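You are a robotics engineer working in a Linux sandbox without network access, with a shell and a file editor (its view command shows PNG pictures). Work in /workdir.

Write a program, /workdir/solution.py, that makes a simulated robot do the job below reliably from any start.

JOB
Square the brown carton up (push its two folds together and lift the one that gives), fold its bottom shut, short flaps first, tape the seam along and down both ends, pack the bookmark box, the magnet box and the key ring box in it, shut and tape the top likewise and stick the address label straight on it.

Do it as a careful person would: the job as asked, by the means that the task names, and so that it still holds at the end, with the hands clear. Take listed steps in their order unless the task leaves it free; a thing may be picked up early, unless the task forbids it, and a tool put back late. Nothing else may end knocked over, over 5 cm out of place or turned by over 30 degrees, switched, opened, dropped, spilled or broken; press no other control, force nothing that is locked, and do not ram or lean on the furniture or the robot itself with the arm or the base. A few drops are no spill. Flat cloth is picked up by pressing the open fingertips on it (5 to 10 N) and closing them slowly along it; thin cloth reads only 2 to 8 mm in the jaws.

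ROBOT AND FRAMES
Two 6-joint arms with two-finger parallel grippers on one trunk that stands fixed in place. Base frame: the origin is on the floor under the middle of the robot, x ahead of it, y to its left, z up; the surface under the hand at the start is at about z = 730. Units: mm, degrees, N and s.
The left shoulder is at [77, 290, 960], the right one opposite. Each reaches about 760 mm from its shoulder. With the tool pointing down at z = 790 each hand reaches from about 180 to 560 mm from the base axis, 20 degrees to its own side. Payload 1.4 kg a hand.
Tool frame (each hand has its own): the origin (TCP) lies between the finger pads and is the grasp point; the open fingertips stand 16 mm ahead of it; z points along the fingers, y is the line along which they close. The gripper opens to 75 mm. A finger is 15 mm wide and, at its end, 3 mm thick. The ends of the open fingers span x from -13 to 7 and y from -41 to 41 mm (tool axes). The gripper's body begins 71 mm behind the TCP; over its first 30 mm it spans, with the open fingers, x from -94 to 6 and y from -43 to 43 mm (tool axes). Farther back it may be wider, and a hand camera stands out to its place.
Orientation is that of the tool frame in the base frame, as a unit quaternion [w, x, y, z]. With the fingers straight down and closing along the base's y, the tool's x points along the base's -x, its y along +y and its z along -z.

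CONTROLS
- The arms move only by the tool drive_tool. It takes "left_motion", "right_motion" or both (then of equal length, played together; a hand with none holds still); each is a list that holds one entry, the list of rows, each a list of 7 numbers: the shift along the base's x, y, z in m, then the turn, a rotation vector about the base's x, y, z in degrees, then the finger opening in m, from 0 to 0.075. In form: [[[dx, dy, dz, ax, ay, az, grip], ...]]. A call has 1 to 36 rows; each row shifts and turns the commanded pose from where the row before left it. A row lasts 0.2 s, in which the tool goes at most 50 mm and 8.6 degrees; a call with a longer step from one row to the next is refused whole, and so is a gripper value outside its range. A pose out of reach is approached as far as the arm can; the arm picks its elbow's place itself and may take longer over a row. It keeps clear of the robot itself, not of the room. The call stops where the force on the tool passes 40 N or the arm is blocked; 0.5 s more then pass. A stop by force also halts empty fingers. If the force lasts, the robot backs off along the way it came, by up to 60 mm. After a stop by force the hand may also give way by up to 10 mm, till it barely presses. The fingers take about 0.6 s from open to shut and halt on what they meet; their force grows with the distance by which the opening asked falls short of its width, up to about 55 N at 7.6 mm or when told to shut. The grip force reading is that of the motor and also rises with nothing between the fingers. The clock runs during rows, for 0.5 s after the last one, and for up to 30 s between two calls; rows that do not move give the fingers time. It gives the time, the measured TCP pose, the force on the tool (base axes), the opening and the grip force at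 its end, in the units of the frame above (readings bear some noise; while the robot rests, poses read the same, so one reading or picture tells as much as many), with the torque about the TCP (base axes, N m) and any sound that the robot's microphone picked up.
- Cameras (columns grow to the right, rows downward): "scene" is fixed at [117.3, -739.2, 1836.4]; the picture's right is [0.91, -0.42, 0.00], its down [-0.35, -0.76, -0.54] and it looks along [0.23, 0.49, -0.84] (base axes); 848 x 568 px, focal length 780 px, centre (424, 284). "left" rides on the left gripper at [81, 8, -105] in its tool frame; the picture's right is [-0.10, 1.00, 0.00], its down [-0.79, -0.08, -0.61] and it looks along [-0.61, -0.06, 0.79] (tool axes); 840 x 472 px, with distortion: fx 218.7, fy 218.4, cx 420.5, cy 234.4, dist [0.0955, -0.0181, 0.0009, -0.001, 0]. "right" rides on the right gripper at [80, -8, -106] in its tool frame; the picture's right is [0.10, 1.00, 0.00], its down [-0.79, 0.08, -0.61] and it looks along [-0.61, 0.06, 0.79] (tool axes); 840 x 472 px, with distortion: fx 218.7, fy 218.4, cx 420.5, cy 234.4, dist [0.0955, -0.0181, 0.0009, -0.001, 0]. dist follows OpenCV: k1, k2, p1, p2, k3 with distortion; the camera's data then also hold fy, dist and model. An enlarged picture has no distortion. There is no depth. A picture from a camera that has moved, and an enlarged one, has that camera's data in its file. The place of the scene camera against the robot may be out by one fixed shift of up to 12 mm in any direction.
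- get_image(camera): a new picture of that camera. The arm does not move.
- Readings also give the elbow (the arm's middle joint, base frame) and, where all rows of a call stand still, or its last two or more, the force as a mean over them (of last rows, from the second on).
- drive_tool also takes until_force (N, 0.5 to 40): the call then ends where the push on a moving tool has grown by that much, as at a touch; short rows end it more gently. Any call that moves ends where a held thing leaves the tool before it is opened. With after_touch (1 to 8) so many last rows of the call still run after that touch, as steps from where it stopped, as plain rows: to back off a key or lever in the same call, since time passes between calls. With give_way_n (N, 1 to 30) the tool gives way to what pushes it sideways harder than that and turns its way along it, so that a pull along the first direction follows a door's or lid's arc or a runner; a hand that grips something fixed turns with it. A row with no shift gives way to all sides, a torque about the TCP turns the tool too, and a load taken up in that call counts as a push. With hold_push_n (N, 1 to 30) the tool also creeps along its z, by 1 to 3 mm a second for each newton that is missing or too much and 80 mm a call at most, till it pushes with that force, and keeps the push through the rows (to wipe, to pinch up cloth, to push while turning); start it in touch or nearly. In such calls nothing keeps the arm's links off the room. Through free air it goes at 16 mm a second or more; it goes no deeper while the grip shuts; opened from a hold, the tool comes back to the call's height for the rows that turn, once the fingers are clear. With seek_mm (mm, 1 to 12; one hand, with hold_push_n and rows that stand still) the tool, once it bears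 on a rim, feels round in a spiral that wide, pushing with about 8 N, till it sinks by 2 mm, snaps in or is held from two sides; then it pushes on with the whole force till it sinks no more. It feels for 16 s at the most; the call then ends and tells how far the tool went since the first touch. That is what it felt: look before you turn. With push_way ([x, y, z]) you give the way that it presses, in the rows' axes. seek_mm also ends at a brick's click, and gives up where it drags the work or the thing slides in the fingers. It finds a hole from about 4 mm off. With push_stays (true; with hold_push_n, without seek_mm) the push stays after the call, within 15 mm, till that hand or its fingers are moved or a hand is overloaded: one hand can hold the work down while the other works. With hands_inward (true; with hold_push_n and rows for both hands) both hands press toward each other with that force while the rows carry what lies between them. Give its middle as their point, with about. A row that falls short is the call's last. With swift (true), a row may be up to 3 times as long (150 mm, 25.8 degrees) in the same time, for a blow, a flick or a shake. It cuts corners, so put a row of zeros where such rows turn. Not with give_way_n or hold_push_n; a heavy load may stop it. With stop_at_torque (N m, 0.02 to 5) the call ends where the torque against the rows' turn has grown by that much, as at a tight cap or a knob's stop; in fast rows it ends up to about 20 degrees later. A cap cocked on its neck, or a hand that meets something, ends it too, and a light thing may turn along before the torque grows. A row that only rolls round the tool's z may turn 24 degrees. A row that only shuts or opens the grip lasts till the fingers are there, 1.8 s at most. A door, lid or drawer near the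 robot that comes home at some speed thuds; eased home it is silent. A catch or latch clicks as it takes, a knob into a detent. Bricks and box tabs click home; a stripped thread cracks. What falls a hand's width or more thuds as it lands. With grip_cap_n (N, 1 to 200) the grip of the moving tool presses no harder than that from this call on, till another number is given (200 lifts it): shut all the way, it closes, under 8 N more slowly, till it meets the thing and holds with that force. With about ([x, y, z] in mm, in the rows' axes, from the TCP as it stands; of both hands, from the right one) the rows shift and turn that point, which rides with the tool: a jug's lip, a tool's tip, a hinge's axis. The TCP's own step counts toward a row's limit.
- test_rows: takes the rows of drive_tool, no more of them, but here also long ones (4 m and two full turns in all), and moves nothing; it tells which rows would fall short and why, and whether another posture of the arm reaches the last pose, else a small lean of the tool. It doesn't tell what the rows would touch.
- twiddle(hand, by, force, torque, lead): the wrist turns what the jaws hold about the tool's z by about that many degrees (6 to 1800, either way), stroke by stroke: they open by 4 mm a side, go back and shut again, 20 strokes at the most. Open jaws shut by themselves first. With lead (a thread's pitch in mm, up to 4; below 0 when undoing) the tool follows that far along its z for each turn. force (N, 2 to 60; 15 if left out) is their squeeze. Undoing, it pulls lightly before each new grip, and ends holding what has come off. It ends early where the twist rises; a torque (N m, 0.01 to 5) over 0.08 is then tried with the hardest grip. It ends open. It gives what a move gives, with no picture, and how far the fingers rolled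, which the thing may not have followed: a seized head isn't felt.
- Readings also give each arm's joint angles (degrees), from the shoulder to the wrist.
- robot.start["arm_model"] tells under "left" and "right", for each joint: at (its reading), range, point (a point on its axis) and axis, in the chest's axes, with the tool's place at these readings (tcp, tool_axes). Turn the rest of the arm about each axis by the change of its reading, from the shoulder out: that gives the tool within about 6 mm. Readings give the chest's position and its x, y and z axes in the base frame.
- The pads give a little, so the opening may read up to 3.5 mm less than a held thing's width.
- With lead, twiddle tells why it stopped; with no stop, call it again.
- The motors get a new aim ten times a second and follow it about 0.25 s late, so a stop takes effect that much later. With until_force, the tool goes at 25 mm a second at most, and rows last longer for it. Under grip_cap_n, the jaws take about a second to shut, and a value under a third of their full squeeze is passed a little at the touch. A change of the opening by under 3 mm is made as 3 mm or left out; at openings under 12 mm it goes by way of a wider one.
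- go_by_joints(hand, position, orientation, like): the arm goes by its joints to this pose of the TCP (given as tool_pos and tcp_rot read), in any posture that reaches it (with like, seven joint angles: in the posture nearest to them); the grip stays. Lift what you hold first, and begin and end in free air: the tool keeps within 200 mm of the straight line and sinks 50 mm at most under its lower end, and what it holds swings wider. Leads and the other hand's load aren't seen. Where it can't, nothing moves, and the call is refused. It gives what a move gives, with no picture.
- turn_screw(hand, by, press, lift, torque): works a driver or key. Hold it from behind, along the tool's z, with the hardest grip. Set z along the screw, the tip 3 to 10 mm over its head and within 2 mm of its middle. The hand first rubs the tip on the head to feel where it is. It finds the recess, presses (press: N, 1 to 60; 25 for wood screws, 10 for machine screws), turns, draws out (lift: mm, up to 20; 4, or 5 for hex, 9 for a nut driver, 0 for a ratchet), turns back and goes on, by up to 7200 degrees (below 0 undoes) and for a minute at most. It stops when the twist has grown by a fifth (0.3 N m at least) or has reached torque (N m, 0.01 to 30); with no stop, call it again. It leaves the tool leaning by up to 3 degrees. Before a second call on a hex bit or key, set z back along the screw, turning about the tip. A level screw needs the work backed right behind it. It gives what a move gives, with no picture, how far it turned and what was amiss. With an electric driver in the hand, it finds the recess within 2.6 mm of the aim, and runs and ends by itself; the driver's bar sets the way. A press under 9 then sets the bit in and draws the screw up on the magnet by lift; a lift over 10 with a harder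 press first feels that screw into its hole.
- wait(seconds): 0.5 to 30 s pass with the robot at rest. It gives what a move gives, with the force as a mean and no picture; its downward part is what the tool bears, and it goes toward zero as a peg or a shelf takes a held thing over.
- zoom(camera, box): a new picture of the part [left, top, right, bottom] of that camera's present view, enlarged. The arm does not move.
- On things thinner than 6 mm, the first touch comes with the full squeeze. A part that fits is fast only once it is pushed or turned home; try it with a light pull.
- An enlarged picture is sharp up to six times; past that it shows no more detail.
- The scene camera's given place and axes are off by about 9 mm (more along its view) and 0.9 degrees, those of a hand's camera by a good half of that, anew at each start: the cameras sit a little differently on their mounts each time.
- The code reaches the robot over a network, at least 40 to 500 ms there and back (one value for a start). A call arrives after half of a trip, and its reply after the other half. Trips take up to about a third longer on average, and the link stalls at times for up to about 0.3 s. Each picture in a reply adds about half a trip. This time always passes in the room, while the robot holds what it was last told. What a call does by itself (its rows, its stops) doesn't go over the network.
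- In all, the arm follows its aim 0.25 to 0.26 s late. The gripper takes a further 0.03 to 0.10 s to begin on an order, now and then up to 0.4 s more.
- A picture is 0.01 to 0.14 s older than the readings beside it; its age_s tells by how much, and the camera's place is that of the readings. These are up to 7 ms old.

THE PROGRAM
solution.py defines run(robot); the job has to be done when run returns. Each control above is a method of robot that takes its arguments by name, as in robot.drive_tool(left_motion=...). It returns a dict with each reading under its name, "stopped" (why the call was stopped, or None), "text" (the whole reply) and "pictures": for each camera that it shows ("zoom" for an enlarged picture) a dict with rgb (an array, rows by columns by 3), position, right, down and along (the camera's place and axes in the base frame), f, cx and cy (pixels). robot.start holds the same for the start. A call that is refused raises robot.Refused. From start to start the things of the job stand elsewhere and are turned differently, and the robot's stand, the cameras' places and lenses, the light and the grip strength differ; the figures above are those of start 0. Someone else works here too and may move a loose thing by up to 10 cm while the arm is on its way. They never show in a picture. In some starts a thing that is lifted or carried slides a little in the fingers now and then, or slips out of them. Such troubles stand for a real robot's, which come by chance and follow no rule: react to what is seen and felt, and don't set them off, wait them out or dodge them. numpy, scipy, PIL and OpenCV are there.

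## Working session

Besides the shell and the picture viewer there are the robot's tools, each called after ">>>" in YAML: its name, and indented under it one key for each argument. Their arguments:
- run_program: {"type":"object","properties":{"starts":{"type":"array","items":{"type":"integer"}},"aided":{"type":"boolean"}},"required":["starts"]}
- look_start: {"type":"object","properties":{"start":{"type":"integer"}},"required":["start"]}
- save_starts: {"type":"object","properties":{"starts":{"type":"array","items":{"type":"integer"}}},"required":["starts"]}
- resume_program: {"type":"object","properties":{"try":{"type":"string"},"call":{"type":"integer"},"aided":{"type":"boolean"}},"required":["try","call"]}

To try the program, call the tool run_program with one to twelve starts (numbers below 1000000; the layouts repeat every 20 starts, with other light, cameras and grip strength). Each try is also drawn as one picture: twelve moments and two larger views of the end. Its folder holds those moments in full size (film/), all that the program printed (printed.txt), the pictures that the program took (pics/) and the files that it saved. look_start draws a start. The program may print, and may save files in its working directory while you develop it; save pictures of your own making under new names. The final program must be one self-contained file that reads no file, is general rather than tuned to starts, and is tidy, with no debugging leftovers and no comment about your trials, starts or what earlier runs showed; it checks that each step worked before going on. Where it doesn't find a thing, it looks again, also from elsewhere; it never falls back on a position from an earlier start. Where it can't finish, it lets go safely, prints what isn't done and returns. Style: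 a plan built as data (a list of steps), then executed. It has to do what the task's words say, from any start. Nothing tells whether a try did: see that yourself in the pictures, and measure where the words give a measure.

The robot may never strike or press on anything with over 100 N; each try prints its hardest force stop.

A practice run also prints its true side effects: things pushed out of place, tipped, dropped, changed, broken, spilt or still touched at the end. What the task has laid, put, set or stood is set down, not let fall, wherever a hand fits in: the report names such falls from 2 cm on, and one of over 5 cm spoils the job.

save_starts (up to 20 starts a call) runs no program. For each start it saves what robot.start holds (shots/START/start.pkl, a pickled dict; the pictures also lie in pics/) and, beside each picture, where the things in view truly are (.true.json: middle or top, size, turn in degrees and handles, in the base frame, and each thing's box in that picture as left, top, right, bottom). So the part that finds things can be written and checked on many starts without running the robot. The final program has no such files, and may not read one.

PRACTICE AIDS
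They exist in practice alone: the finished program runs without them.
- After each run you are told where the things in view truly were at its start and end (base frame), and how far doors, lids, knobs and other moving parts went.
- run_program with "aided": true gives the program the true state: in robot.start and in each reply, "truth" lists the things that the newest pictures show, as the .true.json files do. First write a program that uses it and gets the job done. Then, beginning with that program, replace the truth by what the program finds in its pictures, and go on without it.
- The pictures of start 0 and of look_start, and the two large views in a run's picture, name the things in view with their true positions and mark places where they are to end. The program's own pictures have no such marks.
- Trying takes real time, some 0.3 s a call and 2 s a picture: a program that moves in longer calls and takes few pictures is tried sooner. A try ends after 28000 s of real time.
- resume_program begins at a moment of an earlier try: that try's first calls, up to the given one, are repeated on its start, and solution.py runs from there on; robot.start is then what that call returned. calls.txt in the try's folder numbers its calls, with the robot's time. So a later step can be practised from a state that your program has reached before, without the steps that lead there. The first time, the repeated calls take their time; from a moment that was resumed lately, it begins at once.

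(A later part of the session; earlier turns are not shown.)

View /workdir/runs/097_start22/film.png

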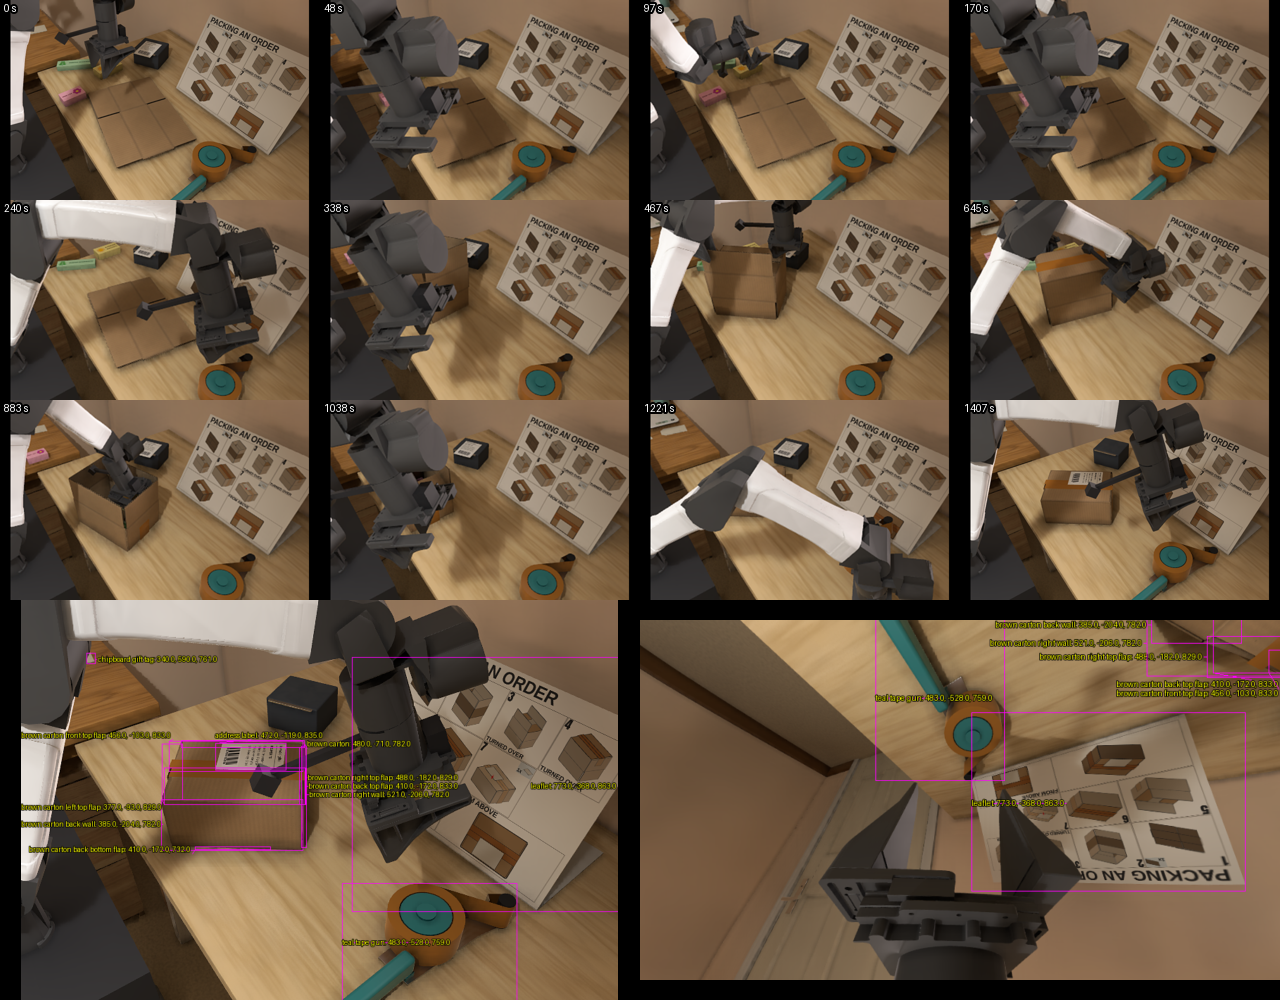

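```bash
cd /workdir/dev; for s in 20 22 25 27 30 39; do echo "-- $s"; awk '/^== 21/,/^== 24/' ../runs/097_start$s/log.txt | grep -E "see |load |PRINT" | cut -c1-150; done; grep -h HEARD ../runs/097_start2[02]/log.txt
```

```text
-- 20
  see label p117 m1.00/384 [688,118,805] y-23 err[8,5,0] 0.2 
  see carton p118 m0.92/1344 [431,-102,783] y51 err[1,-2,1]~1 sh92 fl[90,90,90,90] 
  see label p119 m1.00/384 [677,123,805] y-22 err[-3,10,0] 0.6 
  see carton p120 m0.69/1040 [430,-101,783] y52 err[0,-1,1]~0 sh92 fl[90,90,90,90] 
  load label p121 shift[-6.6, -2.1, 2.6] turn[0.8, -3.6, -2.3] err[-1, 0, 10] -0.4
  see carton p122 m0.78/1024 [429,-101,783] y52 err[0,0,1]~1 sh92 fl[90,90,90,90] 
  see carton p123 m0.77/704 [432,-99,783] y50 err[2,2,1]~2 sh92 fl[90,90,90,90] 
  see label p123 m1.00/384 [456,-77,836] y-42 err[1,2,1] 0.1 
-- 22
  see label p118 m1.00/384 [676,39,805] y29 err[5,-5,0] -0.4 
  see carton p119 m0.86/1360 [430,-98,783] y52 err[-2,-4,1]~1 sh92 fl[90,90,90,90] 
  see carton p121 m0.83/1824 [430,-97,783] y52 err[-2,-2,1]~1 sh92 fl[90,90,90,90] 
  see carton p123 m0.69/1744 [431,-143,783] y52 err[-2,-5,1]~1 sh92 fl[90,90,90,90] 
  see label p124 m0.96/288 [662,39,805] y28 err[-9,-5,0] -0.6 
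  see carton p125 m0.70/1104 [432,-143,783] y52 err[0,-5,1]~0 sh92 fl[90,90,90,90] 
  load label p126 shift[-0.3, -0.9, 1.1] turn[-1.2, 13.0, 3.7] err[-12, -2, 14] 0.8
  see carton p127 m0.82/1152 [432,-142,783] y52 err[-1,-5,1]~0 sh92 fl[90,90,90,90] 
  see carton p128 m0.77/816 [432,-142,783] y53 err[0,-5,1]~2 sh92 fl[90,90,90,90] 
  see label p128 m1.00/384 [472,-123,836] y-37 err[0,-4,1] -0.3 
-- 25
  see label p133 m1.00/384 [430,96,805] y4 err[-1,3,0] 0.6 
  see carton p134 m0.89/1360 [391,-161,783] y38 err[1,0,1]~1 sh92 fl[90,90,90,90] 
  see label p135 m1.00/348 [428,96,805] y4 err[-3,3,0] 0.7 
  see carton p136 m0.81/992 [391,-161,783] y38 err[1,0,1]~1 sh92 fl[90,90,90,90] 
  load label p137 shift[0.4, 3.7, -1.1] turn[13.5, 4.5, -2.7] err[4, -1, 11] -10.0
  see carton p138 m0.85/976 [390,-158,783] y38 err[-1,2,1]~1 sh92 fl[90,90,90,90] 
  see carton p139 m0.86/608 [391,-157,783] y37 err[0,3,1]~1 sh92 fl[90,90,90,90] 
  see label p139 m1.00/384 [424,-136,836] y-51 err[1,2,1] 0.5 
-- 27
  see label p116 m1.00/384 [690,111,805] y-5 err[-5,-3,0] -0.5 
  see carton p117 m0.86/1312 [434,-102,783] y53 err[-4,-4,1]~1 sh93 fl[90,90,90,90] 
  see label p118 m1.00/384 [689,113,805] y-4 err[-6,-1,0] -0.3 
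  see carton p119 m0.67/992 [437,-104,783] y53 err[-2,-7,1]~1 sh93 fl[90,90,90,90] 
  load label p120 shift[-3.4, -2.5, 1.7] turn[-0.7, -2.6, -0.4] err[-5, -5, 8] 0.5
  see carton p121 m0.75/1056 [436,-103,783] y53 err[-2,-6,1]~1 sh93 fl[90,90,90,90] 
  see carton p122 m0.88/688 [434,-101,783] y53 err[-4,-3,1]~1 sh93 fl[90,90,90,90] 
  see label p122 m1.00/384 [467,-75,836] y-38 err[-2,-4,1] -0.4 
-- 30
  see label p115 m1.00/384 [575,121,805] y-0 err[0,1,0] -0.1 
  see carton p116 m0.82/1440 [424,-92,783] y47 err[-2,-1,1]~2 sh95 fl[90,90,90,90] 
  see label p117 m1.00/324 [566,119,805] y0 err[-9,-1,0] 0.2 
  see carton p118 m0.60/1104 [422,-90,783] y47 err[-4,0,1]~2 sh95 fl[90,90,90,90] REJECTED
  see carton p119 m0.75/1424 [428,-94,783] y47 err[2,-4,1]~2 sh95 fl[90,90,90,90] REJECTED
  see carton p119 m0.85/1408 [426,-92,783] y47 err[0,-1,1]~1 sh93 fl[90,90,90,90] 
  load label p120 shift[2.9, 14.2, -5.5] turn[1.0, -0.4, -0.4] err[-11, 10, 2] -0.6
  see carton p121 m0.80/1072 [428,-94,783] y48 err[1,-3,1]~1 sh93 fl[90,90,90,90] 
  see carton p122 m0.90/640 [428,-92,783] y47 err[2,-1,1]~1 sh93 fl[90,90,90,90] 
  see label p122 m1.00/384 [464,-71,836] y-45 err[1,-2,1] -0.0 
-- 39
  see label p114 m1.00/384 [684,153,805] y23 err[-6,-1,0] 0.2 
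  see carton p115 m0.87/1424 [427,-98,783] y47 err[0,0,1]~1 sh88 fl[90,90,90,90] 
  see label p116 m1.00/372 [683,158,805] y23 err[-7,4,0] 0.5 
  see carton p117 m0.70/1088 [426,-98,783] y48 err[-2,-1,1]~0 sh88 fl[90,90,90,90] 
  load label p118 shift[0.0, 0.0, 0.0] turn[0.0, 0.0, 0.0] err[3, 4, 14] 2.2
PRINT label not seen
  see carton p119 m0.72/1088 [424,-96,783] y48 err[-3,1,1]~1 sh88 fl[90,90,90,90] 
  see carton p120 m0.73/624 [425,-92,783] y47 err[-2,5,1]~1 sh88 fl[90,90,90,90] 
  see label p120 m1.00/384 [450,-79,836] y-47 err[-1,1,1] -0.5 
HEARD rip rip rip rip rip rip rip rip rip rip rip rip rip rip snap
HEARD rip rip rip rip rip rip rip rip rip rip rip rip rip rip snap
HEARD rip rip rip rip rip rip rip rip rip rip rip rip rip rip rip snap
HEARD rip rip rip rip rip rip rip rip rip rip rip rip rip rip rip snap
```

```bash
cd /workdir/dev; cat > y3.py <<'E'
from off import *
ims=[]
for s,p in ((20,121),(22,126),(25,137),(27,120),(30,120),(39,118)):
    r=f'097_start{s}'; job=obj(r,f'load{p:03d}'); v=shots(r,[p])[0]; a=job.rig[LEFT]
    L=a.cargo.carried(a.here()); c=v.pixels(L.centre).astype(int); im=drawn(v,[L])
    im=cv2.copyMakeBorder(im,150,150,150,150,cv2.BORDER_CONSTANT)[c[1]+60:c[1]+240,c[0]+30:c[0]+270]
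    ims.append(cv2.resize(im,None,fx=2,fy=2))
save(tile(ims,3))
E
python3 y3.py; W=200 ./T 097_start21 8 | head -90
```

```text
== 8 tape the bottom
  see tape p59 m0.78/1170 [344,-618,759] y37 err[-5,-3,0] 0.5 
  see tape p60 m0.86/882 [345,-619,759] y36 err[-4,-4,0] -0.1 
#262 pick_gun/m R[331,-650,793] F[0,0,0] g60 
#264 pick_gun/m R[330,-650,745] F[0,1,1] g60 
#265 pick_gun/g R[331,-649,744] F[-1,1,1] g22 c[332,-114,862] w88 b:90,90,90,90
#266 tape/m R[332,-651,833] F[0,0,-5] g22 c[332,-114,861] w88 b:90,90,90,90
#267 tape/t R[445,-303,1120] F[1,0,-2] g22 
  load tape p62 shift[-3.1, 2.4, 2.7] turn[-0.1, 2.8, -0.9] err[-8, -3, 4] 0.5
#271 lay_tape/m L[302,-46,912] F[-1,0,12] g40 d[-14,28,-18] 
#272 roll/m R[2,-162,-29] F[0,0,-3] g22 
#273 roll/m R[1,-153,-40] F[0,0,-2] g22 
#274 roll/m R[4,-136,-39] F[2,-1,-4] g22 
#275 roll/m R[3,-128,-40] F[1,-1,-4] g22 
#276 roll/m R[1,-117,-40] F[3,-6,-3] g22 d[-11,23,4] c[332,-114,862] w88 b:90,90,90,90 t:-1,0,-1,2 >> heard: rip
#277 roll/m R[0,-117,-27] F[2,-5,-4] g22 c[332,-113,862] w88 b:90,90,90,90 t:-1,0,-1,2 >> heard: rip
#278 roll/m R[1,-117,-9] F[3,-4,-6] g22 d[-11,22,6]  >> heard: rip
#279 climb/m R[4,-119,3] F[1,-3,-6] g22 c[332,-114,862] w88 b:90,90,90,90
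#280 climb/m R[10,-113,12] F[2,-2,-1] g22 c[332,-114,861] w88 b:90,90,90,90
#281 climb/m R[11,-107,16] F[0,-2,-2] g22 
#282 roll/m R[4,-85,15] F[0,0,3] g22  >> heard: rip
#283 roll/m R[-1,-64,16] F[0,-1,3] g22  >> heard: rip
#284 roll/m R[0,-24,17] F[0,-1,1] g22  >> heard: rip
#285 roll/m R[1,18,17] F[0,-1,2] g22  >> heard: rip
#286 lay_tape/m L[302,-44,917] F[-1,0,-2] g40 
#287 lay_tape/m L[416,-32,957] F[-3,0,0] g0 
#288 roll/m R[-1,43,16] F[0,-2,2] g22 c[332,-114,861] w88 b:90,90,90,90 t:-1,0,-1,1 >> heard: rip
#289 roll/m R[-2,63,15] F[0,-1,2] g22  >> heard: rip
#290 roll/m R[-1,88,14] F[1,-2,1] g22  >> heard: rip
#291 roll/m R[0,102,13] F[2,-2,1] g22  >> heard: rip
#292 lay_tape/m L[387,-98,923] F[0,-1,0] g0 
#293 lay_tape/m L[390,-97,906] F[0,-1,19] g0 d[-19,33,-38] 
#294 roll/m R[0,104,13] F[1,-2,0] g22  >> right hand out of reach, approached as far as the arm can: row 1 (row 1: the arm would meet the other arm; short by 5.0 mm and 1.0 degrees)
#295 roll/m R[0,105,13] F[1,-1,0] g22  >> right hand out of reach, approached as far as the arm can: row 1 (row 1: the arm would meet the other arm; short by 36.0 mm and 6.0 degrees)
PRINT Trying to tape the bottom: right hand out of reach, approached as far as the arm can: row 1 (row 1: the arm would meet the other arm.
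#296 free_hands:3166 
#297 back_off/m L[371,-19,949] F[0,-1,-2] g25 c[331,-114,861] w88 b:90,90,90,90
#298 put_back/t R[507,-614,1086] F[-2,1,-5] g22  >> heard: snap
#299 put_back/t R[334,-650,804] F[1,-1,-3] g22 
#300 set_down/m R[334,-650,758] F[1,0,-3] g22 
#301 set_down/m R[334,-648,749] F[-1,1,-4] g22 
#302 set_down/m R[339,-646,747] F[-1,0,-3] g22 
#303 set_down/g R[336,-646,743] F[0,1,1] g60 
#304 set_down/m R[336,-646,814] F[1,-2,-1] g60 
  see carton p63 m0.89/1696 [330,-117,861] y27 err[-1,-2,0]~1 sh87 fl[71,88,110,106] 
  see carton p65 m0.72/2432 [331,-114,861] y28 err[0,0,0]~1 sh87 fl[71,88,110,106] 
  see carton p66 m0.62/672 [333,-117,861] y27 err[2,-3,0]~0 sh87 fl[86,88,120,106] REJECTED
  see carton p67 m0.85/1664 [329,-115,861] y27 err[-2,-1,0]~1 sh87 fl[71,88,110,106] 
#326 catch_far/m R[393,-175,945] F[2,0,1] g0 
#327 press_far/m R[386,-183,911] F[-1,-3,19] g0 d[-6,-7,-11] c[336,-112,861] w88 b:90,90,90,90
  see carton p68 m0.62/1280 [336,-113,861] y27 err[0,-1,0]~1 sh87 fl[90,90,110,90] REJECTED
  see carton p69 m0.78/1408 [337,-114,861] y29 err[1,-2,0]~3 sh87 fl[90,90,101,90] 
#335 press_near/m L[310,-43,925] F[-1,1,1] g40 
#337 press_near/m L[306,-43,914] F[-4,8,14] g40 d[-8,9,-13]  >>  6: the force on the tool passed its limit at 48 N (the readings are from after the 
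PRINT Trying to tape the bottom:  6: the force on the tool passed its limit at 48 N (the readings are from after the stop).
#338 free_hands:3166 
#339 back_off/m L[288,-14,991] F[0,0,0] g40 c[336,-112,861] w88 b:90,90,90,90
#340 back_off/m R[382,-185,1011] F[-1,0,-1] g25 c[332,-114,861] w88 b:90,90,90,90
  see carton p70 m0.90/1536 [330,-115,861] y27 err[-2,-2,0]~1 sh87 fl[71,88,110,91] 
  see carton p72 m0.70/2352 [332,-115,861] y27 err[0,-1,0]~1 sh88 fl[71,88,110,91] 
  see carton p73 m0.60/736 [333,-116,861] y27 err[1,-2,0]~1 sh88 fl[86,88,120,91] REJECTED
  see carton p74 m0.90/1472 [330,-115,861] y27 err[-2,-2,0]~1 sh88 fl[71,88,110,91] 
#360 catch_far/m R[395,-175,944] F[0,0,1] g0 
#361 press_far/m R[389,-182,911] F[-2,-2,17] g0 d[-10,-7,-10] c[338,-111,861] w88 b:90,90,90,90
  see carton p75 m0.59/1312 [337,-114,861] y28 err[-1,-3,0]~1 sh88 fl[90,90,106,90] REJECTED
  see carton p76 m0.71/1504 [339,-115,861] y30 err[0,-3,0]~4 sh88 fl[90,90,140,90] REJECTED
  see carton p76 m0.75/1760 [337,-109,861] y27 err[-1,2,0]~1 sh89 fl[52,73,52,77] REJECTED
  see carton p77 m0.75/2880 [338,-114,861] y28 err[-1,-3,0]~2 sh88 fl[90,90,102,90] 
#371 press_near/m L[308,-44,926] F[1,0,1] g40 
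#374 press_near/m L[308,-43,914] F[-4,8,13] g40 d[-6,10,-13]  >>  6: the force on the tool passed its limit at 53 N (the readings are from after the 
PRINT Trying to tape the bottom:  6: the force on the tool passed its limit at 53 N (the readings are from after the stop).
#375 free_hands:3166 
#376 back_off/m L[291,-13,992] F[-1,0,-1] g40 c[338,-111,861] w88 b:90,90,90,90
#377 back_off/m R[381,-185,1011] F[-1,0,0] g25 c[332,-114,861] w88 b:90,90,90,90
  see carton p78 m0.79/1808 [329,-111,861] y27 err[-4,4,0]~2 sh90 fl[71,77,110,100] 
  see carton p80 m0.67/2560 [333,-114,861] y27 err[1,0,0]~1 sh88 fl[71,77,110,100] 
  see carton p81 m0.58/640 [333,-114,861] y27 err[1,-1,0]~1 sh88 fl[82,77,113,100] REJECTED
  see carton p82 m0.83/1712 [331,-115,861] y27 err[-1,-1,0]~1 sh88 fl[71,77,110,100] 
#403 catch_far/m R[396,-175,945] F[0,0,1] g0 
#404 press_far/m R[389,-181,911] F[0,-2,18] g0 d[-9,-6,-9] c[337,-112,861] w88 b:90,90,90,90
  see carton p83 m0.57/1264 [338,-113,861] y28 err[0,-1,0]~3 sh88 fl[90,90,109,90] REJECTED
  see carton p84 m0.77/1440 [337,-115,861] y28 err[-1,-3,0]~3 sh88 fl[90,90,102,90] 
#413 press_near/m L[308,-42,925] F[0,-1,0] g40 
#415 press_near/m L[307,-46,914] F[-4,7,13] g40 d[-7,10,-13]  >>  6: the force on the tool passed its limit at 53 N (the readings are from after the 
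PRINT Trying to tape the bottom:  6: the force on the tool passed its limit at 53 N (the readings are from after the stop).
== 8 FAILED call 415 cpu 13
```

View /workdir/w/a.png

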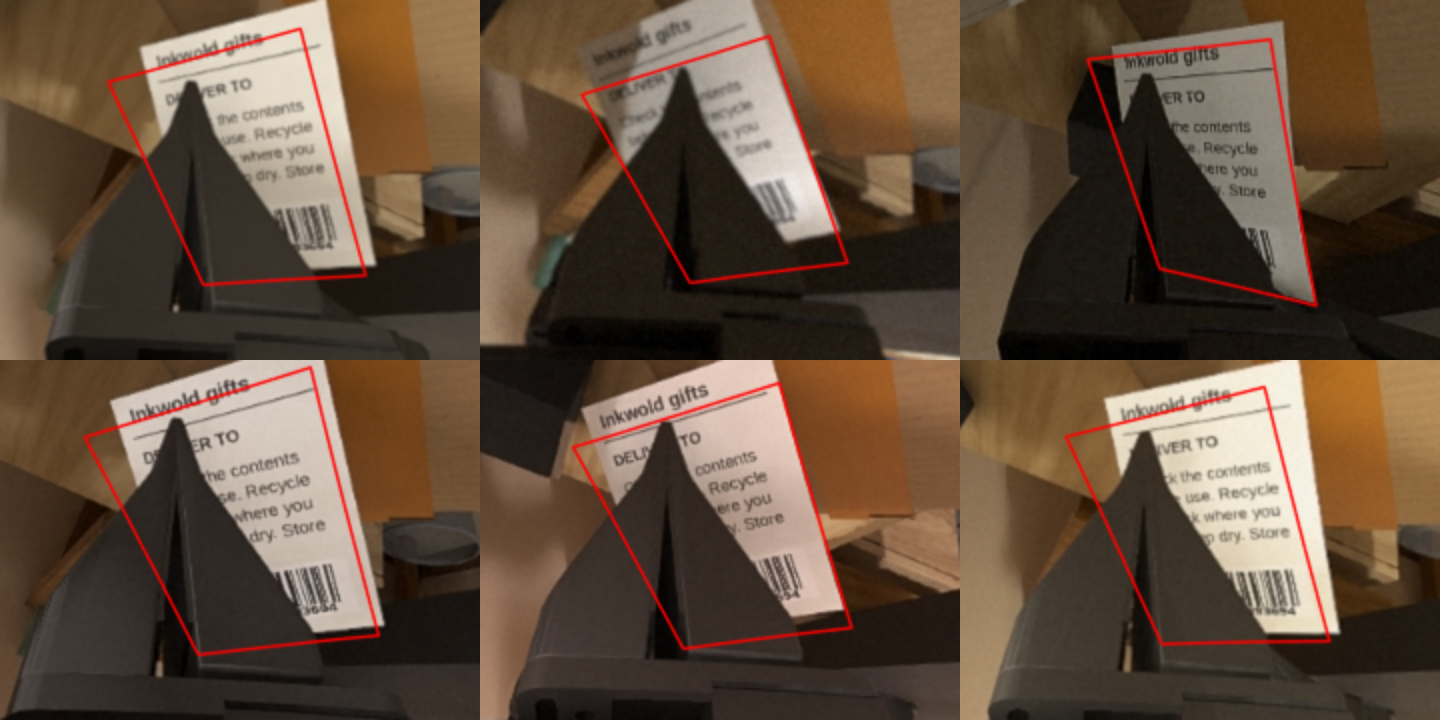

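```bash
cd /workdir/dev; W=190 ./T 097_start33 18 | head -32; echo; W=230 ./T 097_start30 12 | head -30; echo;  W=190 ./T 097_start39 17 | head -12
```

```text
== 18 fold the top's long flaps
  see carton p101 m0.97/1216 [376,-78,783] y-1 err[1,-3,1]~1 sh93 fl[0,63,1,67] 
#565 pinch_long/m L[459,48,900] F[2,0,-1] g50 
#568 pinch_long/m L[459,0,885] F[0,-1,0] g50 
#569 pinch_long/g L[460,-1,886] F[-1,0,1] g2 c[376,-76,782] w88 t:64,68,0,0
#570 draw_by_far_flap/m L[415,11,887] F[1,1,4] g3 c[415,-98,782] w88 t:64,68,1,0
#571 bend_far/t R[377,-135,950] F[-1,0,0] g75 
  see carton p103 m0.87/2576 [417,-102,783] y46 err[2,-5,1]~1 sh92 fl[0,63,1,69] 
#574 bend_far/m R[393,-129,865] F[-2,-1,0] g75 c[415,-98,782] w88 t:65,68,1,0
#576 bend_far/m R[403,-131,830] F[2,-3,8] g74 d[-10,4,-6] c[415,-98,782] w88 t:69,90,1,0
#577 bend_long/m L[399,-15,901] F[-5,14,18] g12 d[-9,5,-27] c[416,-99,791] w92 t:71,94,15,0
#578 bend_far/m L[390,-25,894] F[-2,6,16] g18 d[-8,8,-33] R[498,-131,875] F[0,0,1] g0 c[424,-105,787] w92 t:73,94,17,-0
#579 bend_far/m R[488,-138,853] F[-3,-1,0] g0 c[425,-106,786] w92 t:74,94,18,-0
#580 bend_far/g L[389,-26,888] F[2,0,8] g25 d[-6,8,-27] c[423,-113,782] w92 t:68,94,13,0
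#581 bend_far/m L[345,-1,883] F[2,-2,2] g42 c[400,-84,782] w92 t:64,94,10,-2
#582 press_far/m R[483,-139,836] F[-4,1,27] g0 d[-2,-10,-19] c[400,-84,782] w92 t:64,93,10,1
  see carton p104 m0.42/1232 [434,-93,783] y53 err[21,-7,-3]~42 sh92 fl[85,89,-5,88] REJECTED
  see carton p105 m0.53/1568 [412,-92,783] y52 err[-1,-6,-3]~45 sh92 fl[95,88,4,85] REJECTED
  see carton p105 m0.62/2128 [396,-123,783] y77 err[-9,-41,-3]~4 sh85 fl[94,90,18,86] REJECTED
  see carton p106 m0.46/3200 [415,-94,783] y51 err[0,-8,-3]~47 sh92 fl[95,90,2,94] REJECTED
  see carton p106 m0.64/4192 [405,-87,783] y76 err[0,-5,-3]~4 sh86 fl[77,67,31,84] REJECTED
  see carton p107 m0.45/4704 [416,-92,783] y49 err[1,-6,-3]~49 sh92 fl[87,91,1,103] REJECTED
  see carton p107 m0.67/5744 [406,-88,783] y77 err[0,-6,-3]~4 sh86 fl[78,66,-5,84] 
PRINT About to fold the top's long flaps: the carton has moved.
#594 free_hands:3166 
#595 back_off/m L[273,-57,1045] F[-1,2,-3] g75 
#596 back_off/m R[483,-144,935] F[-1,0,-1] g25 c[404,-83,782] w92 t:64,87,3,-1
  see carton p108 m0.87/1520 [404,-86,783] y73 err[1,-3,1]~2 sh90 fl[79,67,-1,88] 
#601 approach/t L[324,-12,857] F[-1,-1,0] g50 c[405,-154,782] w92 t:64,87,6,-1 >> left hand out of reach, approached as far as the arm can: row 20 (row 20: the arm would meet the robot's bod
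PRINT Trying to fold the top's long flaps: left hand out of reach, approached as far as the arm can: row 20 (row 20: the arm would meet the robot's body.
#602 free_hands:3166 
#603 back_off/m L[276,-17,913] F[0,-1,-1] g50  >> the left forearm leant on something, up to 6 N

== 12 stand it on its bottom
  see carton p71 m0.80/1712 [350,-264,814] y-103 err[3,-8,0]~5 sh93 fl[0,2,0,6] 
#385 raise_carton/m L[333,-128,908] F[0,1,1] g62 
#388 raise_carton/m L[351,-178,892] F[0,0,0] g45 
#389 raise_carton/g L[351,-179,894] F[0,0,1] g13 c[346,-258,814] w88 b:90,90,90,90
#390 raise_carton/m L[340,-186,944] F[-1,1,-2] g3 c[346,-215,830] w88 b:90,90,90,90
#391 raise_carton/m L[316,-201,884] F[0,-1,-1] g3 c[397,-188,798] w88 b:90,90,90,90
#392 raise_carton/m L[318,-203,869] F[-1,2,1] g3 c[402,-192,788] w88 b:90,90,90,90
#393 raise_carton/g L[318,-203,868] F[-2,1,0] g40 c[402,-191,782] w88 b:90,90,90,90
#394 raise_carton/m L[316,-205,922] F[0,1,0] g40 
#395 park/t L[342,-189,931] F[1,-1,-1] g75  >> left hand out of reach, approached as far as the arm can: row 1 (row 1: the arm can't take that pose from this posture; short by 12.0 mm and 1.0 degrees)
PRINT Trying to stand it on its bottom: left hand out of reach, approached as far as the arm can: row 1 (row 1: the arm can't take that pose from this posture.
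#396 free_hands:3166 
#397 back_off/m L[343,-173,953] F[0,1,0] g75 
  see carton p72 m0.96/2208 [401,-194,783] y15 err[0,-2,1]~0 sh92 fl[-2,0,1,-1] 
  see carton p73 m0.93/2192 [401,-192,783] y15 err[-1,-1,1]~0 sh92 fl[-2,0,1,-1] 
== 12 done call 402 cpu 3

== 17 fold the top's short flaps
  see carton p91 m0.86/2400 [375,-78,783] y-0 err[-1,1,1]~0 sh92 fl[-2,-1,0,2] 
#504 fold_shorts/m L[381,55,890] F[-1,2,0] g0 R[380,-210,891] F[-1,-2,1] g0 c[376,-79,782] w88 t:2,3,1,0
#505 fold_shorts/m L[382,18,879] F[0,5,3] g0 R[379,-169,880] F[-1,-5,1] g0 c[376,-79,782] w88 t:25,30,1,0
  see carton p93 m0.63/2912 [374,-77,783] y-0 err[-1,1,1]~2 sh94 fl[-3,34,0,29] REJECTED
#508 fold_shorts/m L[381,73,932] F[0,0,-2] g0 R[380,-227,934] F[0,-1,-1] g0 c[376,-79,782] w88 t:10,12,1,0
PRINT Trying to fold the top's short flaps: the carton gives way instead of its flaps.
#509 free_hands:3166 
#510 back_off/m L[364,79,1029] F[0,1,-2] g25 
#511 back_off/m R[361,-233,1031] F[-1,0,0] g25 
  see carton p94 m0.85/1872 [374,-75,783] y-1 err[-2,4,1]~0 sh92 fl[-3,8,2,12] 
  see carton p96 m0.90/2288 [374,-79,783] y-1 err[-1,0,1]~1 sh93 fl[-2,9,-1,16] 
```

```bash
cd /workdir/dev; cat > ms.py <<'E'
import re,glob,sys,numpy as np
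rows=[]
for f in sorted(glob.glob('/workdir/runs/*/log.txt')):
    n=f.split('/')[3]
    if int(n[:3])<int(sys.argv[1]): continue
    step=0
    for l in open(f):
        m=re.match(r'== (\d+) ',l)
        if m: step=int(m[1])
        m=re.match(r'  see carton p(\d+) m([\d.]+)/(\d+) .*err\[(.*?)\]~(\d+)',l)
        if m: rows.append((float(m[2]),int(m[3]),max(np.hypot(*eval(m[4])[:2]),int(m[5])*1.3),n,step,int(m[1])))
for lo,hi in ((0,.45),(.45,.5),(.5,.55),(.55,.6),(.6,.64),(.64,.7),(.7,.76),(.76,.85),(.85,1.1)):
    r=[x for x in rows if lo<=x[0]<hi]; print(lo,hi,'good',sum(x[2]<=10 for x in r),'mid',sum(10<x[2]<=18 for x in r),'bad',sum(x[2]>18 for x in r),[f'{x[3][:3]}-{x[3][9:]}:{x[4]}:p{x[5]}:{x[2]:.0f}' for x in r if x[2]>18][:8] if lo>=.55 else '')
E
python3 ms.py 84
```

```text
0 0.45 good 1 mid 6 bad 71 
0.45 0.5 good 4 mid 4 bad 41 
0.5 0.55 good 16 mid 2 bad 47 
0.55 0.6 good 34 mid 5 bad 18 ['085-7:6:p56:64', '085-7:6:p60:61', '087-12:6:p57:21', '087-6:6:p80:36', '089-2:7:p55:39', '089-6:3:p42:22', '089-7:7:p57:18', '091-18:3:p55:30']
0.6 0.64 good 41 mid 5 bad 7 ['087-12:6:p56:49', '087-12:6:p61:22', '087-6:6:p76:44', '087-6:6:p83:77', '092-4:3:p43:96', '095-5:4:p42:135', '097-33:18:p105:42']
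0.64 0.7 good 108 mid 8 bad 5 ['086-7:7:p65:50', '087-12:6:p62:20', '090-13:3:p39:58', '092-5:3:p84:26', '095-5:4:p46:59']
0.7 0.76 good 235 mid 11 bad 7 ['087-12:6:p59:30', '089-12:8:p76:23', '089-13:3:p38:57', '090-14:3:p40:92', '091-18:3:p38:117', '094-18:3:p40:160', '095-18:3:p43:150']
0.76 0.85 good 704 mid 33 bad 7 ['087-12:6:p62:22', '091-18:3:p40:117', '091-18:3:p42:138', '092-18:3:p40:118', '092-18:3:p42:117', '092-18:3:p44:129', '095-18:3:p40:109']
0.85 1.1 good 604 mid 10 bad 5 ['089-6:7:p79:21', '090-9:3:p47:35', '095-5:3:p40:150', '097-25:18:p122:42', '097-33:11:p70:178']
```

```bash
cd /workdir/dev; cat > y4.py <<'E'
from off import *
print=builtins.print
def names(i,n): return 'fin' if i<2*len(FINGER) else 'grip' if i<TOOL_BALLS-1 else 'cam' if i==TOOL_BALLS-1 else 'cargo' if i<n-ARM_BALLS else f'arm{i-n+ARM_BALLS}'
for s in (21,20,22,25,27,30,33,39):
  for st in ('08','19'):
    try: job=obj(f'097_start{s}','state'+st)
    except IndexError: continue
    c=job.carton; held = job.things[GUN].seen_from(working_grasp(job.things[GUN])); o=[]
    for f in (0,18):
      L=anchor(c).pushing(c.rotation@(0,1.5,-f)); a=job.rig[LEFT]; q=a.solve(L)[0]; A=balls(LEFT,chain(LEFT,q-a.model.error(q)+a.give(q,L)),0); r=[]
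      for stop in DOWN_THE_END:
        R=roller_aim(held,c,stop); b=job.rig[RIGHT]; b.cargo=held; q=b.solve(R)[0]; B=balls(RIGHT,chain(RIGHT,q-b.model.error(q)+b.give(q,R)),22)
        D=cdist(A[:,:3],B[:,:3])-A[:,3:]-B[:,3]; i,j=np.unravel_index(D.argmin(),D.shape); r.append((round(D.min()),names(i,len(A)),names(j,len(B))))
      o.append(([x[0] for x in r],min(r)[1:]))
    print(s,st,c.centre[:2].round(),round(c.yaw),*o)
E
python3 y4.py; W=250 ./T 097_start33 18 | tail -n +30 | head -12
```

```text
21 08 [ 331. -114.] 27 ([22, 5, 13, 18, 39, 47, 45, 21], ('arm15', 'fin')) ([16, 0, 8, 15, 32, 42, 45, 17], ('arm15', 'fin'))
20 08 [418. -96.] 46 ([52, 58, 59, 64, 62, 68, 78, 84], ('arm5', 'fin')) ([47, 51, 53, 57, 58, 62, 69, 76], ('arm5', 'fin'))
20 19 [ 431. -102.] 51 ([61, 71, 70, 72, 67, 73, 83, 86], ('arm4', 'fin')) ([59, 65, 64, 66, 62, 66, 73, 77], ('arm5', 'fin'))
22 08 [425. -92.] 47 ([56, 57, 62, 68, 70, 78, 86, 75], ('arm6', 'fin')) ([51, 53, 57, 62, 65, 71, 79, 72], ('arm6', 'fin'))
22 19 [429. -98.] 52 ([74, 84, 84, 86, 81, 84, 90, 101], ('arm5', 'fin')) ([70, 77, 78, 81, 77, 79, 83, 93], ('arm6', 'fin'))
25 08 [ 384. -136.] 37 ([51, 40, 47, 55, 71, 80, 89, 66], ('arm3', 'fin')) ([44, 34, 41, 48, 64, 72, 80, 59], ('arm3', 'fin'))
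25 19 [ 391. -158.] 38 ([69, 66, 72, 81, 80, 84, 92, 98], ('arm3', 'fin')) ([61, 59, 65, 73, 72, 77, 82, 91], ('arm3', 'fin'))
27 08 [422. -93.] 50 ([70, 74, 75, 80, 83, 89, 96, 95], ('arm6', 'fin')) ([65, 70, 71, 74, 78, 83, 91, 91], ('arm6', 'fin'))
27 19 [432. -99.] 51 ([82, 89, 89, 93, 90, 92, 98, 109], ('arm5', 'fin')) ([76, 83, 83, 86, 83, 88, 91, 100], ('arm6', 'fin'))
30 08 [413. -94.] 46 ([58, 64, 64, 70, 66, 73, 82, 86], ('arm5', 'fin')) ([51, 55, 57, 62, 61, 65, 72, 80], ('arm5', 'fin'))
30 19 [425. -91.] 47 ([62, 71, 71, 74, 66, 73, 82, 91], ('arm4', 'fin')) ([55, 63, 63, 66, 58, 63, 70, 80], ('arm5', 'fin'))
33 08 [415. -99.] 46 ([66, 60, 65, 71, 79, 87, 95, 78], ('arm3', 'fin')) ([60, 56, 60, 65, 74, 80, 88, 74], ('arm3', 'fin'))
39 08 [ 424. -107.] 44 ([58, 48, 52, 57, 73, 81, 92, 68], ('arm3', 'fin')) ([52, 44, 47, 51, 65, 73, 83, 61], ('arm3', 'fin'))
39 19 [428. -99.] 47 ([81, 76, 79, 86, 89, 94, 100, 97], ('arm3', 'fin')) ([72, 70, 74, 81, 82, 88, 92, 93], ('arm3', 'fin'))
PRINT Trying to fold the top's long flaps: left hand out of reach, approached as far as the arm can: row 20 (row 20: the arm would meet the robot's body.
#602 free_hands:3166 
#603 back_off/m L[276,-17,913] F[0,-1,-1] g50  >> the left forearm leant on something, up to 6 N
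  see carton p109 m0.53/2160 [500,34,783] y96 err[43,156,1]~92 sh78 fl[82,66,-8,94] REJECTED
  see carton p110 m0.74/2896 [404,-146,783] y107 err[-2,7,1]~10 sh93 fl[25,60,-7,88] 
PRINT Trying to fold the top's long flaps: no free way for the left hand.
#612 free_hands:3166 
  see carton p111 m0.87/2048 [407,-153,783] y113 err[2,0,1]~1 sh87 fl[9,59,-6,88] 
PRINT Trying to fold the top's long flaps: no free way for the left hand.
#616 free_hands:3166 
  see carton p112 m0.89/1808 [406,-153,783] y112 err[1,1,1]~2 sh88 fl[9,59,-6,88] 
PRINT Trying to fold the top's long flaps: no free way for the left hand.
```

```bash
cd /workdir/dev; for s in 20 21 22 25 27 30 33 39; do awk '/^== (7|18) fold/{f=1} /^== (7|18) done/{f=0} f' ../runs/097_start$s/log.txt | grep -B1 -E "bend_long" | grep -A1 bend_far | grep -v "^--" | sed -E 's/c\[[^]]*\]//' | cut -c1-110 | paste - - ; done
```

```text
#238 bend_far:2474/m R[387,-125,904] F[-2,0,3] g75  w88 b:97,96,-1,1 t:0,1,0,-1	#239 bend_long:2446/m L[395,-18,952] F[1,1,3] g3  w88 b:97,96,-1,41 t:0,1,2,-1
#575 bend_far:2474/m R[412,-122,828] F[0,0,2] g74  w88 b:90,90,90,90 t:94,93,1,0	#576 bend_long:2446/m L[397,-14,872] F[-1,2,2] g2  w88 b:90,90,90,90 t:94,93,42,0
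#228 bend_far:2474/m R[299,-136,904] F[0,-2,4] g75  w88 b:91,94,0,2 t:-1,0,1,-1	#229 bend_long:2446/m L[341,-37,951] F[-2,6,4] g3  w88 b:92,94,0,41 t:-1,0,1,-1
#222 bend_far:2474/m R[402,-124,906] F[1,0,3] g75  w88 b:92,92,-1,1 t:0,0,0,-1	#223 bend_long:2446/m L[408,-15,954] F[0,1,4] g3  w88 b:92,93,-1,40 t:0,0,1,-1
#547 bend_far:2474/m R[414,-122,827] F[0,-1,3] g75  w88 b:90,90,90,90 t:95,95,1,-0	#548 bend_long:2446/m L[398,-9,874] F[3,1,3] g3  w88 b:90,90,90,90 t:94,95,41,-0
#220 bend_far:2474/m R[361,-167,906] F[0,-2,5] g74  w88 b:87,92,0,0 t:0,0,0,-0	#221 bend_long:2446/m L[376,-53,951] F[-1,2,4] g3  w88 b:88,94,0,41 t:0,0,1,-0
#593 bend_far:2474/m R[359,-176,826] F[-2,2,2] g74  w88 b:90,90,90,90 t:94,90,1,0	#594 bend_long:2446/m L[377,-64,873] F[2,-1,1] g3  w88 b:90,90,90,90 t:94,92,40,0
#250 bend_far:2474/m R[391,-132,905] F[0,-1,3] g74  w88 b:79,95,-1,0 t:0,0,0,-1	#251 bend_long:2446/m L[397,-23,964] F[-5,9,15] g8 d[-4,6,-16]  w87 b:78,95,-1,24 t:0,0,8,-1
#597 bend_far:2474/m R[410,-122,826] F[0,0,3] g75  w88 b:90,90,90,90 t:96,96,1,0	#598 bend_long:2446/m L[396,-12,876] F[2,1,3] g2  w88 b:90,90,90,90 t:96,96,40,0
#238 bend_far:2474/m R[393,-128,905] F[0,-2,4] g75  w88 b:92,96,0,2 t:0,0,1,-1	#239 bend_long:2446/m L[392,-16,953] F[0,1,2] g3  w88 b:92,96,0,41 t:0,0,1,-1
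#560 bend_far:2474/m R[406,-119,828] F[0,-1,3] g75  w88 b:90,90,90,90 t:93,94,1,-0	#561 bend_long:2446/m L[404,-7,871] F[2,0,3] g3  w88 b:90,90,90,90 t:93,93,41,-0
#241 bend_far:2474/m R[392,-136,905] F[0,-2,4] g74  w88 b:92,94,-1,4 t:0,0,1,0	#242 bend_long:2446/m L[392,-20,953] F[-1,2,1] g3  w88 b:92,94,-1,41 t:0,0,1,0
#576 bend_far:2474/m R[403,-131,830] F[2,-3,8] g74 d[-10,4,-6]  w88 b:90,90,90,90 t:69,90,1,0	#577 bend_long:2446/m L[399,-15,901] F[-5,14,18] g12 d[-9,5,-27]  w92 b:90,90,90,90 t:71,94,15,0
#208 bend_far:2474/m R[399,-135,906] F[0,-2,5] g74  w88 b:86,94,-1,-5 t:0,0,0,-1	#209 bend_long:2446/m L[393,-18,951] F[-2,4,2] g3  w88 b:87,95,-1,41 t:0,0,1,-1
#546 bend_far:2474/m R[415,-129,828] F[2,-3,3] g74  w88 b:90,90,90,90 t:81,93,1,0	#547 bend_long:2446/m L[405,-11,873] F[-2,-1,3] g3  w91 b:90,90,90,90 t:85,97,40,0
```

```bash
cd /workdir/dev; python3 - <<'E'
from ed import sub
sub('i','SHEAR_PEAK, SHORT_PEAK = 140, 137','SHEAR_PEAK, SHORT_PEAK = 140, 146')
sub('i','np.interp(angle, (0, 22, 45), (8, 19, 30))','np.interp(angle, (0, 22, 45, 115, SHORT_PEAK), (8, 19, 30, 30, 22))')
sub('i','''    return tip_at(carton.at(-35 - 0.15 * max(0, up - 40), 0, 42 + up), carton.rotation @ leaning(0, 15 + max(0, up - 40) / 9), 75.0)
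''','''    middle, back = FLAP / 2 * (cos_sin(carton.flap(RIGHT))[1] - cos_sin(carton.flap(LEFT))[1]), 0.15 * max(0, up - 40)
    return tip_at(carton.at(-35 - back, middle + aside, 42 + up), carton.rotation @ leaning(0, 15 + 0.75 * back), 75.0)
''')
sub('i','def shorts_hold(carton, up=0):','def shorts_hold(carton, up=0, aside=0):')
sub('i','''def bend_far(job, place):
    """Draws the carton to its place and bends the far flap over the short ones, until the right hand can take it over."""
    rig, peak = job.rig, far_peak(place)
    draw_by_far_flap(job, place)
    rig.travel({RIGHT: shorts_hold(job.carton, 125)})
    if rig[LEFT].gap() < 1.5:
        raise Trouble("the far flap has slipped from the fingers")
    job.glance(CARTON, HANDS, ["shear", "left", "right"])
    carton = job.carton
    rig.move({RIGHT: shorts_hold(carton, 40)})
    rig.settle(RIGHT)
    rig.move({RIGHT: shorts_hold(carton)}, speed=10)
    bend_long(job, place, "far", 10, 20, 30, 42)
''','''def cover_shorts(job, place):
    """Gets the far flap over the short ones, on which it jams unless the right hand keeps both of them flat."""
    rig = job.rig
    rig.travel({RIGHT: shorts_hold(job.carton, 125)})
    job.glance(CARTON, HANDS, ["shear", "left", "right"])
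    for aside in (0, 5, -5):
        if rig[LEFT].gap() < 1.5:
            raise Trouble("the far flap has slipped from the fingers")
        rig.move({RIGHT: shorts_hold(job.carton, 60)}, loose=True)
        job.glance(CARTON, [RIGHT], ["left", "right"])
        rig.move({RIGHT: shorts_hold(job.carton, 40, aside)})
        rig.settle(RIGHT)
        rig.move({RIGHT: shorts_hold(job.carton, 0, aside)}, speed=10)
        upright = rig[LEFT].aim
        rig.move(*({LEFT: long_pinch(place, "far", max(angle, job.carton.flap("far")))} for angle in (10, 20, 30, 40)), turn=5)
        if rig[LEFT].gap() < 5.5:
            return
        rig.move({LEFT: long_pinch(place, "far", 20)}, {LEFT: upright}, turn=5, loose=True)
    raise Trouble("the far flap jams on a short one")


def bend_far(job, place):
    """Draws the carton to its place and bends the far flap, until the right hand can take it over."""
    rig, peak = job.rig, far_peak(place)
    draw_by_far_flap(job, place)
    cover_shorts(job, place)
    carton = job.carton
''')
sub('i','''def draw_by_far_flap(job, place):
    job.park(RIGHT)
''','''def draw_by_far_flap(job, place):
    bring_in_reach(job, place, lambda carton: [{LEFT: long_pinch(carton, "far", carton.flap("far")).back(back)} for back in (0, 70)])
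    job.park(RIGHT)
''')
sub('i','''    job.approach(CARTON, over_shorts(job.carton), ["shear", *SIDES])
''','''    bring_in_reach(job, target, lambda carton: [over_shorts(carton), short_pinch(carton)])
    job.approach(CARTON, over_shorts(job.carton), ["shear", *SIDES])
''')
sub('i','''        set_square(job)
    job.approach(CARTON, short_push(job.carton, 0, 40, 45), ["shear", *SIDES])
''','''        set_square(job)
    bring_in_reach(job, folding_place(job), short_moments)
    job.approach(CARTON, short_push(job.carton, 0, 40, 45), ["shear", *SIDES])
''')
sub('i','''def bent(carton''','''def short_moments(carton):
    return [short_push(carton, 0, 40, 45), short_push(carton, 0, 40), short_push(carton, SHORT_PEAK, 3)]


def bent(carton''')
sub('i','''    moments = [over_shorts(carton), short_pinch(carton), short_push(carton, 0, 40, 45), short_push(carton, 0, 40), short_push(carton, SHORT_PEAK, 3)]
''','''    moments = [over_shorts(carton), short_pinch(carton), *short_moments(carton)]
''')
sub('k','''def turning_spot(''','''def bring_in_reach(job, target, moments):
    """Steers a carton that has strayed toward a target, until the hands can do these moments of work on it."""
    for _ in range(4):
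        if job.rig.ease(moments(job.carton), [CARTON]) > -3:
            return
        steer(job, between(job.carton, job.carton.placed(target.centre, target.yaw), 1 + int(abs(wrap(target.yaw - job.carton.yaw)) / 35))[0])


def turning_spot(''')
# flaps can't pass flat; search them over their whole range
sub('d','self.folded(**{name: self.flap(name) + amount})','self.folded(**{name: min(self.flap(name) + amount, 100 if name in HANDS else 91)})')
sub('e','''        for side in HANDS if carton.flap("far") < 25 else ():
            carton = locate(carton.folded(**{side: 36}), views, others, {side: 42}).thing
        for side in ("far", "near"):
            carton = locate(carton, views, others, {side: 24}).thing
''','''        for side in ("near", "far", *HANDS):
            if side not in HANDS or carton.flap("far") < 25:
                carton = locate(carton.folded(**{side: 42}), views, others, {side: 48}).thing
''')
sub('f','''        return self.accept(name, locate(self.things[name], views, self.screens(name), {**NEARBY, **(spans or {})}, free), 0.02)
''','''        fit = locate(self.things[name], views, self.screens(name), {**NEARBY, **(spans or {})}, free)
        return self.accept(name, fit, -0.06 if name == CARTON and displacement(self.carton, fit.thing) < 9 else 0.02)
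''')
# arms apart, as commanded
sub('b','''                least = min(least, close[depth > 26].min(), self[hand].room(q, aim.grip, own, solids, give))
                bulks.append(own)
            if len(bulks) > 1:
                least = min(least, apart(*bulks))
''','''                least = min(least, close[depth > 26].min(), self[hand].room(q, aim.grip, own, solids, give))
                bulks.append(balls(hand, self[hand].model.links(q + give), aim.grip, cargo) if any(aim.push) else own)
            for a, b in itertools.permutations(bulks, 2):
                least = min(least, apart(a, b), apart(a[-ARM_BALLS:], b) - ARMS_APART)
''')
sub('b','''                aim = moment[hand]
                own = balls(hand, self[hand].model.links(q), aim.grip, moment.get("cargo", {}).get(hand))
''','''                aim, cargo = moment[hand], moment.get("cargo", {}).get(hand)
                own = balls(hand, self[hand].model.links(q), aim.grip, cargo)
''')
sub('j','''    moments.append({LEFT: anchor(carton), RIGHT: roller_aim(held, carton, DOWN_THE_END[3]), "cargo": {RIGHT: held}})
''','''    moments += [{LEFT: anchored(carton), RIGHT: roller_aim(held, carton, stop), "cargo": {RIGHT: held}} for stop in DOWN_THE_END[1:4:2]]
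''')
sub('j','''def taping_ease(''','''def anchored(carton):
    return anchor(carton).pushing(carton.rotation @ (0, 1.5, -18))


def taping_ease(''')
sub('j','{LEFT: anchor(carton).pushing(carton.rotation @ (0, 1.5, -18))}, speed=5','{LEFT: anchored(carton)}, speed=5')
sub('j','''    roll(job, FIRST_HALF)
''','''    roll(job, FIRST_HALF)
    job.carton = replace(carton.folded(**dict.fromkeys(SIDES, 90)), taped=True)
''')
sub('j','''    job.park(LEFT)
    job.carton = replace(carton.folded(**dict.fromkeys(SIDES, 90)), taped=True)
''','''    job.park(LEFT)
''')
sub('j','both_ways(20, 3), both_ways(5, 2) + [-15, -20])','both_ways(20, 3) + [-80, -100], both_ways(5, 2) + [-15, -20])')
s=open('dry3.py').read()
s=s.replace("mod.catch_folds=","""_route=Rig.route
def route(rig,hand,goal,solids,*a):
    q=rig[hand].solve(goal)[0]
    if AUDIT and q is not None:
        own=rig[hand].bulk(q,goal.grip); v=(gaps(own[:-5,:3],solids)-own[:-5,3]).min(); k=(rig.robot.step,hand[0],'goal')
        if v<rig.robot.worst.get(k,(6,))[0]: rig.robot.worst[k]=(v,sys._getframe(3).f_code.co_name)
    return _route(rig,hand,goal,solids,*a)
Rig.route=route
mod.catch_folds=""")
open('dry3.py','w').write(s)
E
A=1 V=1 python3 dry3.py 1 24 1 5 0
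```

```text
1 FAIL 7 Trouble('no room to tape the carton') fold_longs:2560 taping_place:2616 choose:67 105c 26p 25s lttgr:41@340,-620,35 mttg:64 otc:9@340,-230,0(9s) stc:30 stc:25 stcu:9 stcu:9 ftsf:23@340,-105,-8 ftsf:23@340,-105,-8 ttc:-2@365,-200,36(8s)
5 ok 468c 106p 36s lttgr:41@340,-660,35 mttg:62 otc:11@356,-250,0(9s) stc:59 stc:55 stcu:12 stcu:12 ftsf:24@380,-105,0 ftsf:24@380,-105,0 ttc:5@395,-120,46(7s) ttco:9@355,-50,84 stcu:20 stcu:20 ftsf:27@380,-105,0 ftsf:27@380,-105,0 ttc:16@380,-160,36 mttg:62 [15l goal -0 pass_on] [15l feeder -0 move_box]
0 ok 465c 102p 13s lttgr:22@460,-600,35 mttg:30 otc:20@420,-170,0 stc:75 stc:78 stcu:20 stcu:20 ftsf:29@380,-80,0 ftsf:29@380,-80,0 ttc:16@410,-100,46 ttco:16@400,-50,78 stcu:20 stcu:20 ftsf:29@380,-80,0 ftsf:29@380,-80,0 ttc:16@425,-100,51 mttg:30
```

```bash
cd /workdir/dev; cat > y5.py <<'E'
from off import *
print=builtins.print
job=upgrade(undump(open('/tmp/off/fail1.pkl','rb').read()))
held = job.things[GUN].seen_from(working_grasp(job.things[GUN]))
for x,y,yaw in ((330,-120,26),(340,-180,26),(350,-160,31),(350,-220,31)):
    c=job.carton.placed(vec(x,y,0),yaw); res=[]
    for al,hd,tl,rl in itertools.product((-15,10,35,60),(-90,-105,-120,-135,-150),(45,60,70),(0,40,-40)):
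        a=tip_at(c.at(56,al,55.7),c.rotation@leaning(hd,tl,rl)).pushing(vec(0,0,-18))
        m=[{LEFT:a,RIGHT:roller_aim(held,c,s),'cargo':{RIGHT:held}} for s in (DOWN_THE_END[1],DOWN_THE_END[3],DOWN_THE_END[-1])]+[{LEFT:a,'at':c.folded(**dict.fromkeys(SIDES,90))}]
        res.append((round(job.rig.ease(m,[CARTON,GUN])),al,hd,tl,rl))
    print(x,y,yaw,sorted(res,reverse=True)[:8],[r for r in res if r[1:]==(-15,-120,60,0)])
E
python3 y5.py
```

```text
330 -120 26 [(5, 60, -120, 60, 0), (-1, 60, -120, 70, 0), (-1, 60, -135, 70, 40), (-1, 35, -105, 60, -40), (-1, 35, -120, 70, 0), (-2, 60, -105, 45, -40), (-2, 60, -135, 60, 40), (-3, 60, -120, 70, -40)] [(-35, -15, -120, 60, 0)]
340 -180 26 [(6, 60, -120, 70, -40), (5, 60, -120, 60, 0), (5, 60, -135, 70, 40), (4, 60, -105, 45, -40), (2, 60, -120, 60, -40), (0, 60, -120, 70, 0), (-1, 35, -120, 60, 0), (-2, 35, -105, 60, -40)] [(-45, -15, -120, 60, 0)]
350 -160 31 [(8, 60, -120, 70, 0), (8, 60, -120, 70, -40), (8, 60, -120, 60, 0), (8, 60, -120, 60, -40), (8, 60, -135, 70, 0), (8, 35, -105, 60, -40), (8, 35, -120, 70, 0), (8, 35, -120, 60, 0)] [(-29, -15, -120, 60, 0)]
350 -220 31 [(7, 60, -105, 70, -40), (7, 60, -105, 60, -40), (7, 60, -105, 45, -40), (7, 60, -120, 70, 0), (7, 60, -120, 70, -40), (7, 60, -120, 60, 0), (7, 60, -120, 60, -40), (7, 60, -120, 45, 0)] [(-16, -15, -120, 60, 0)]
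```

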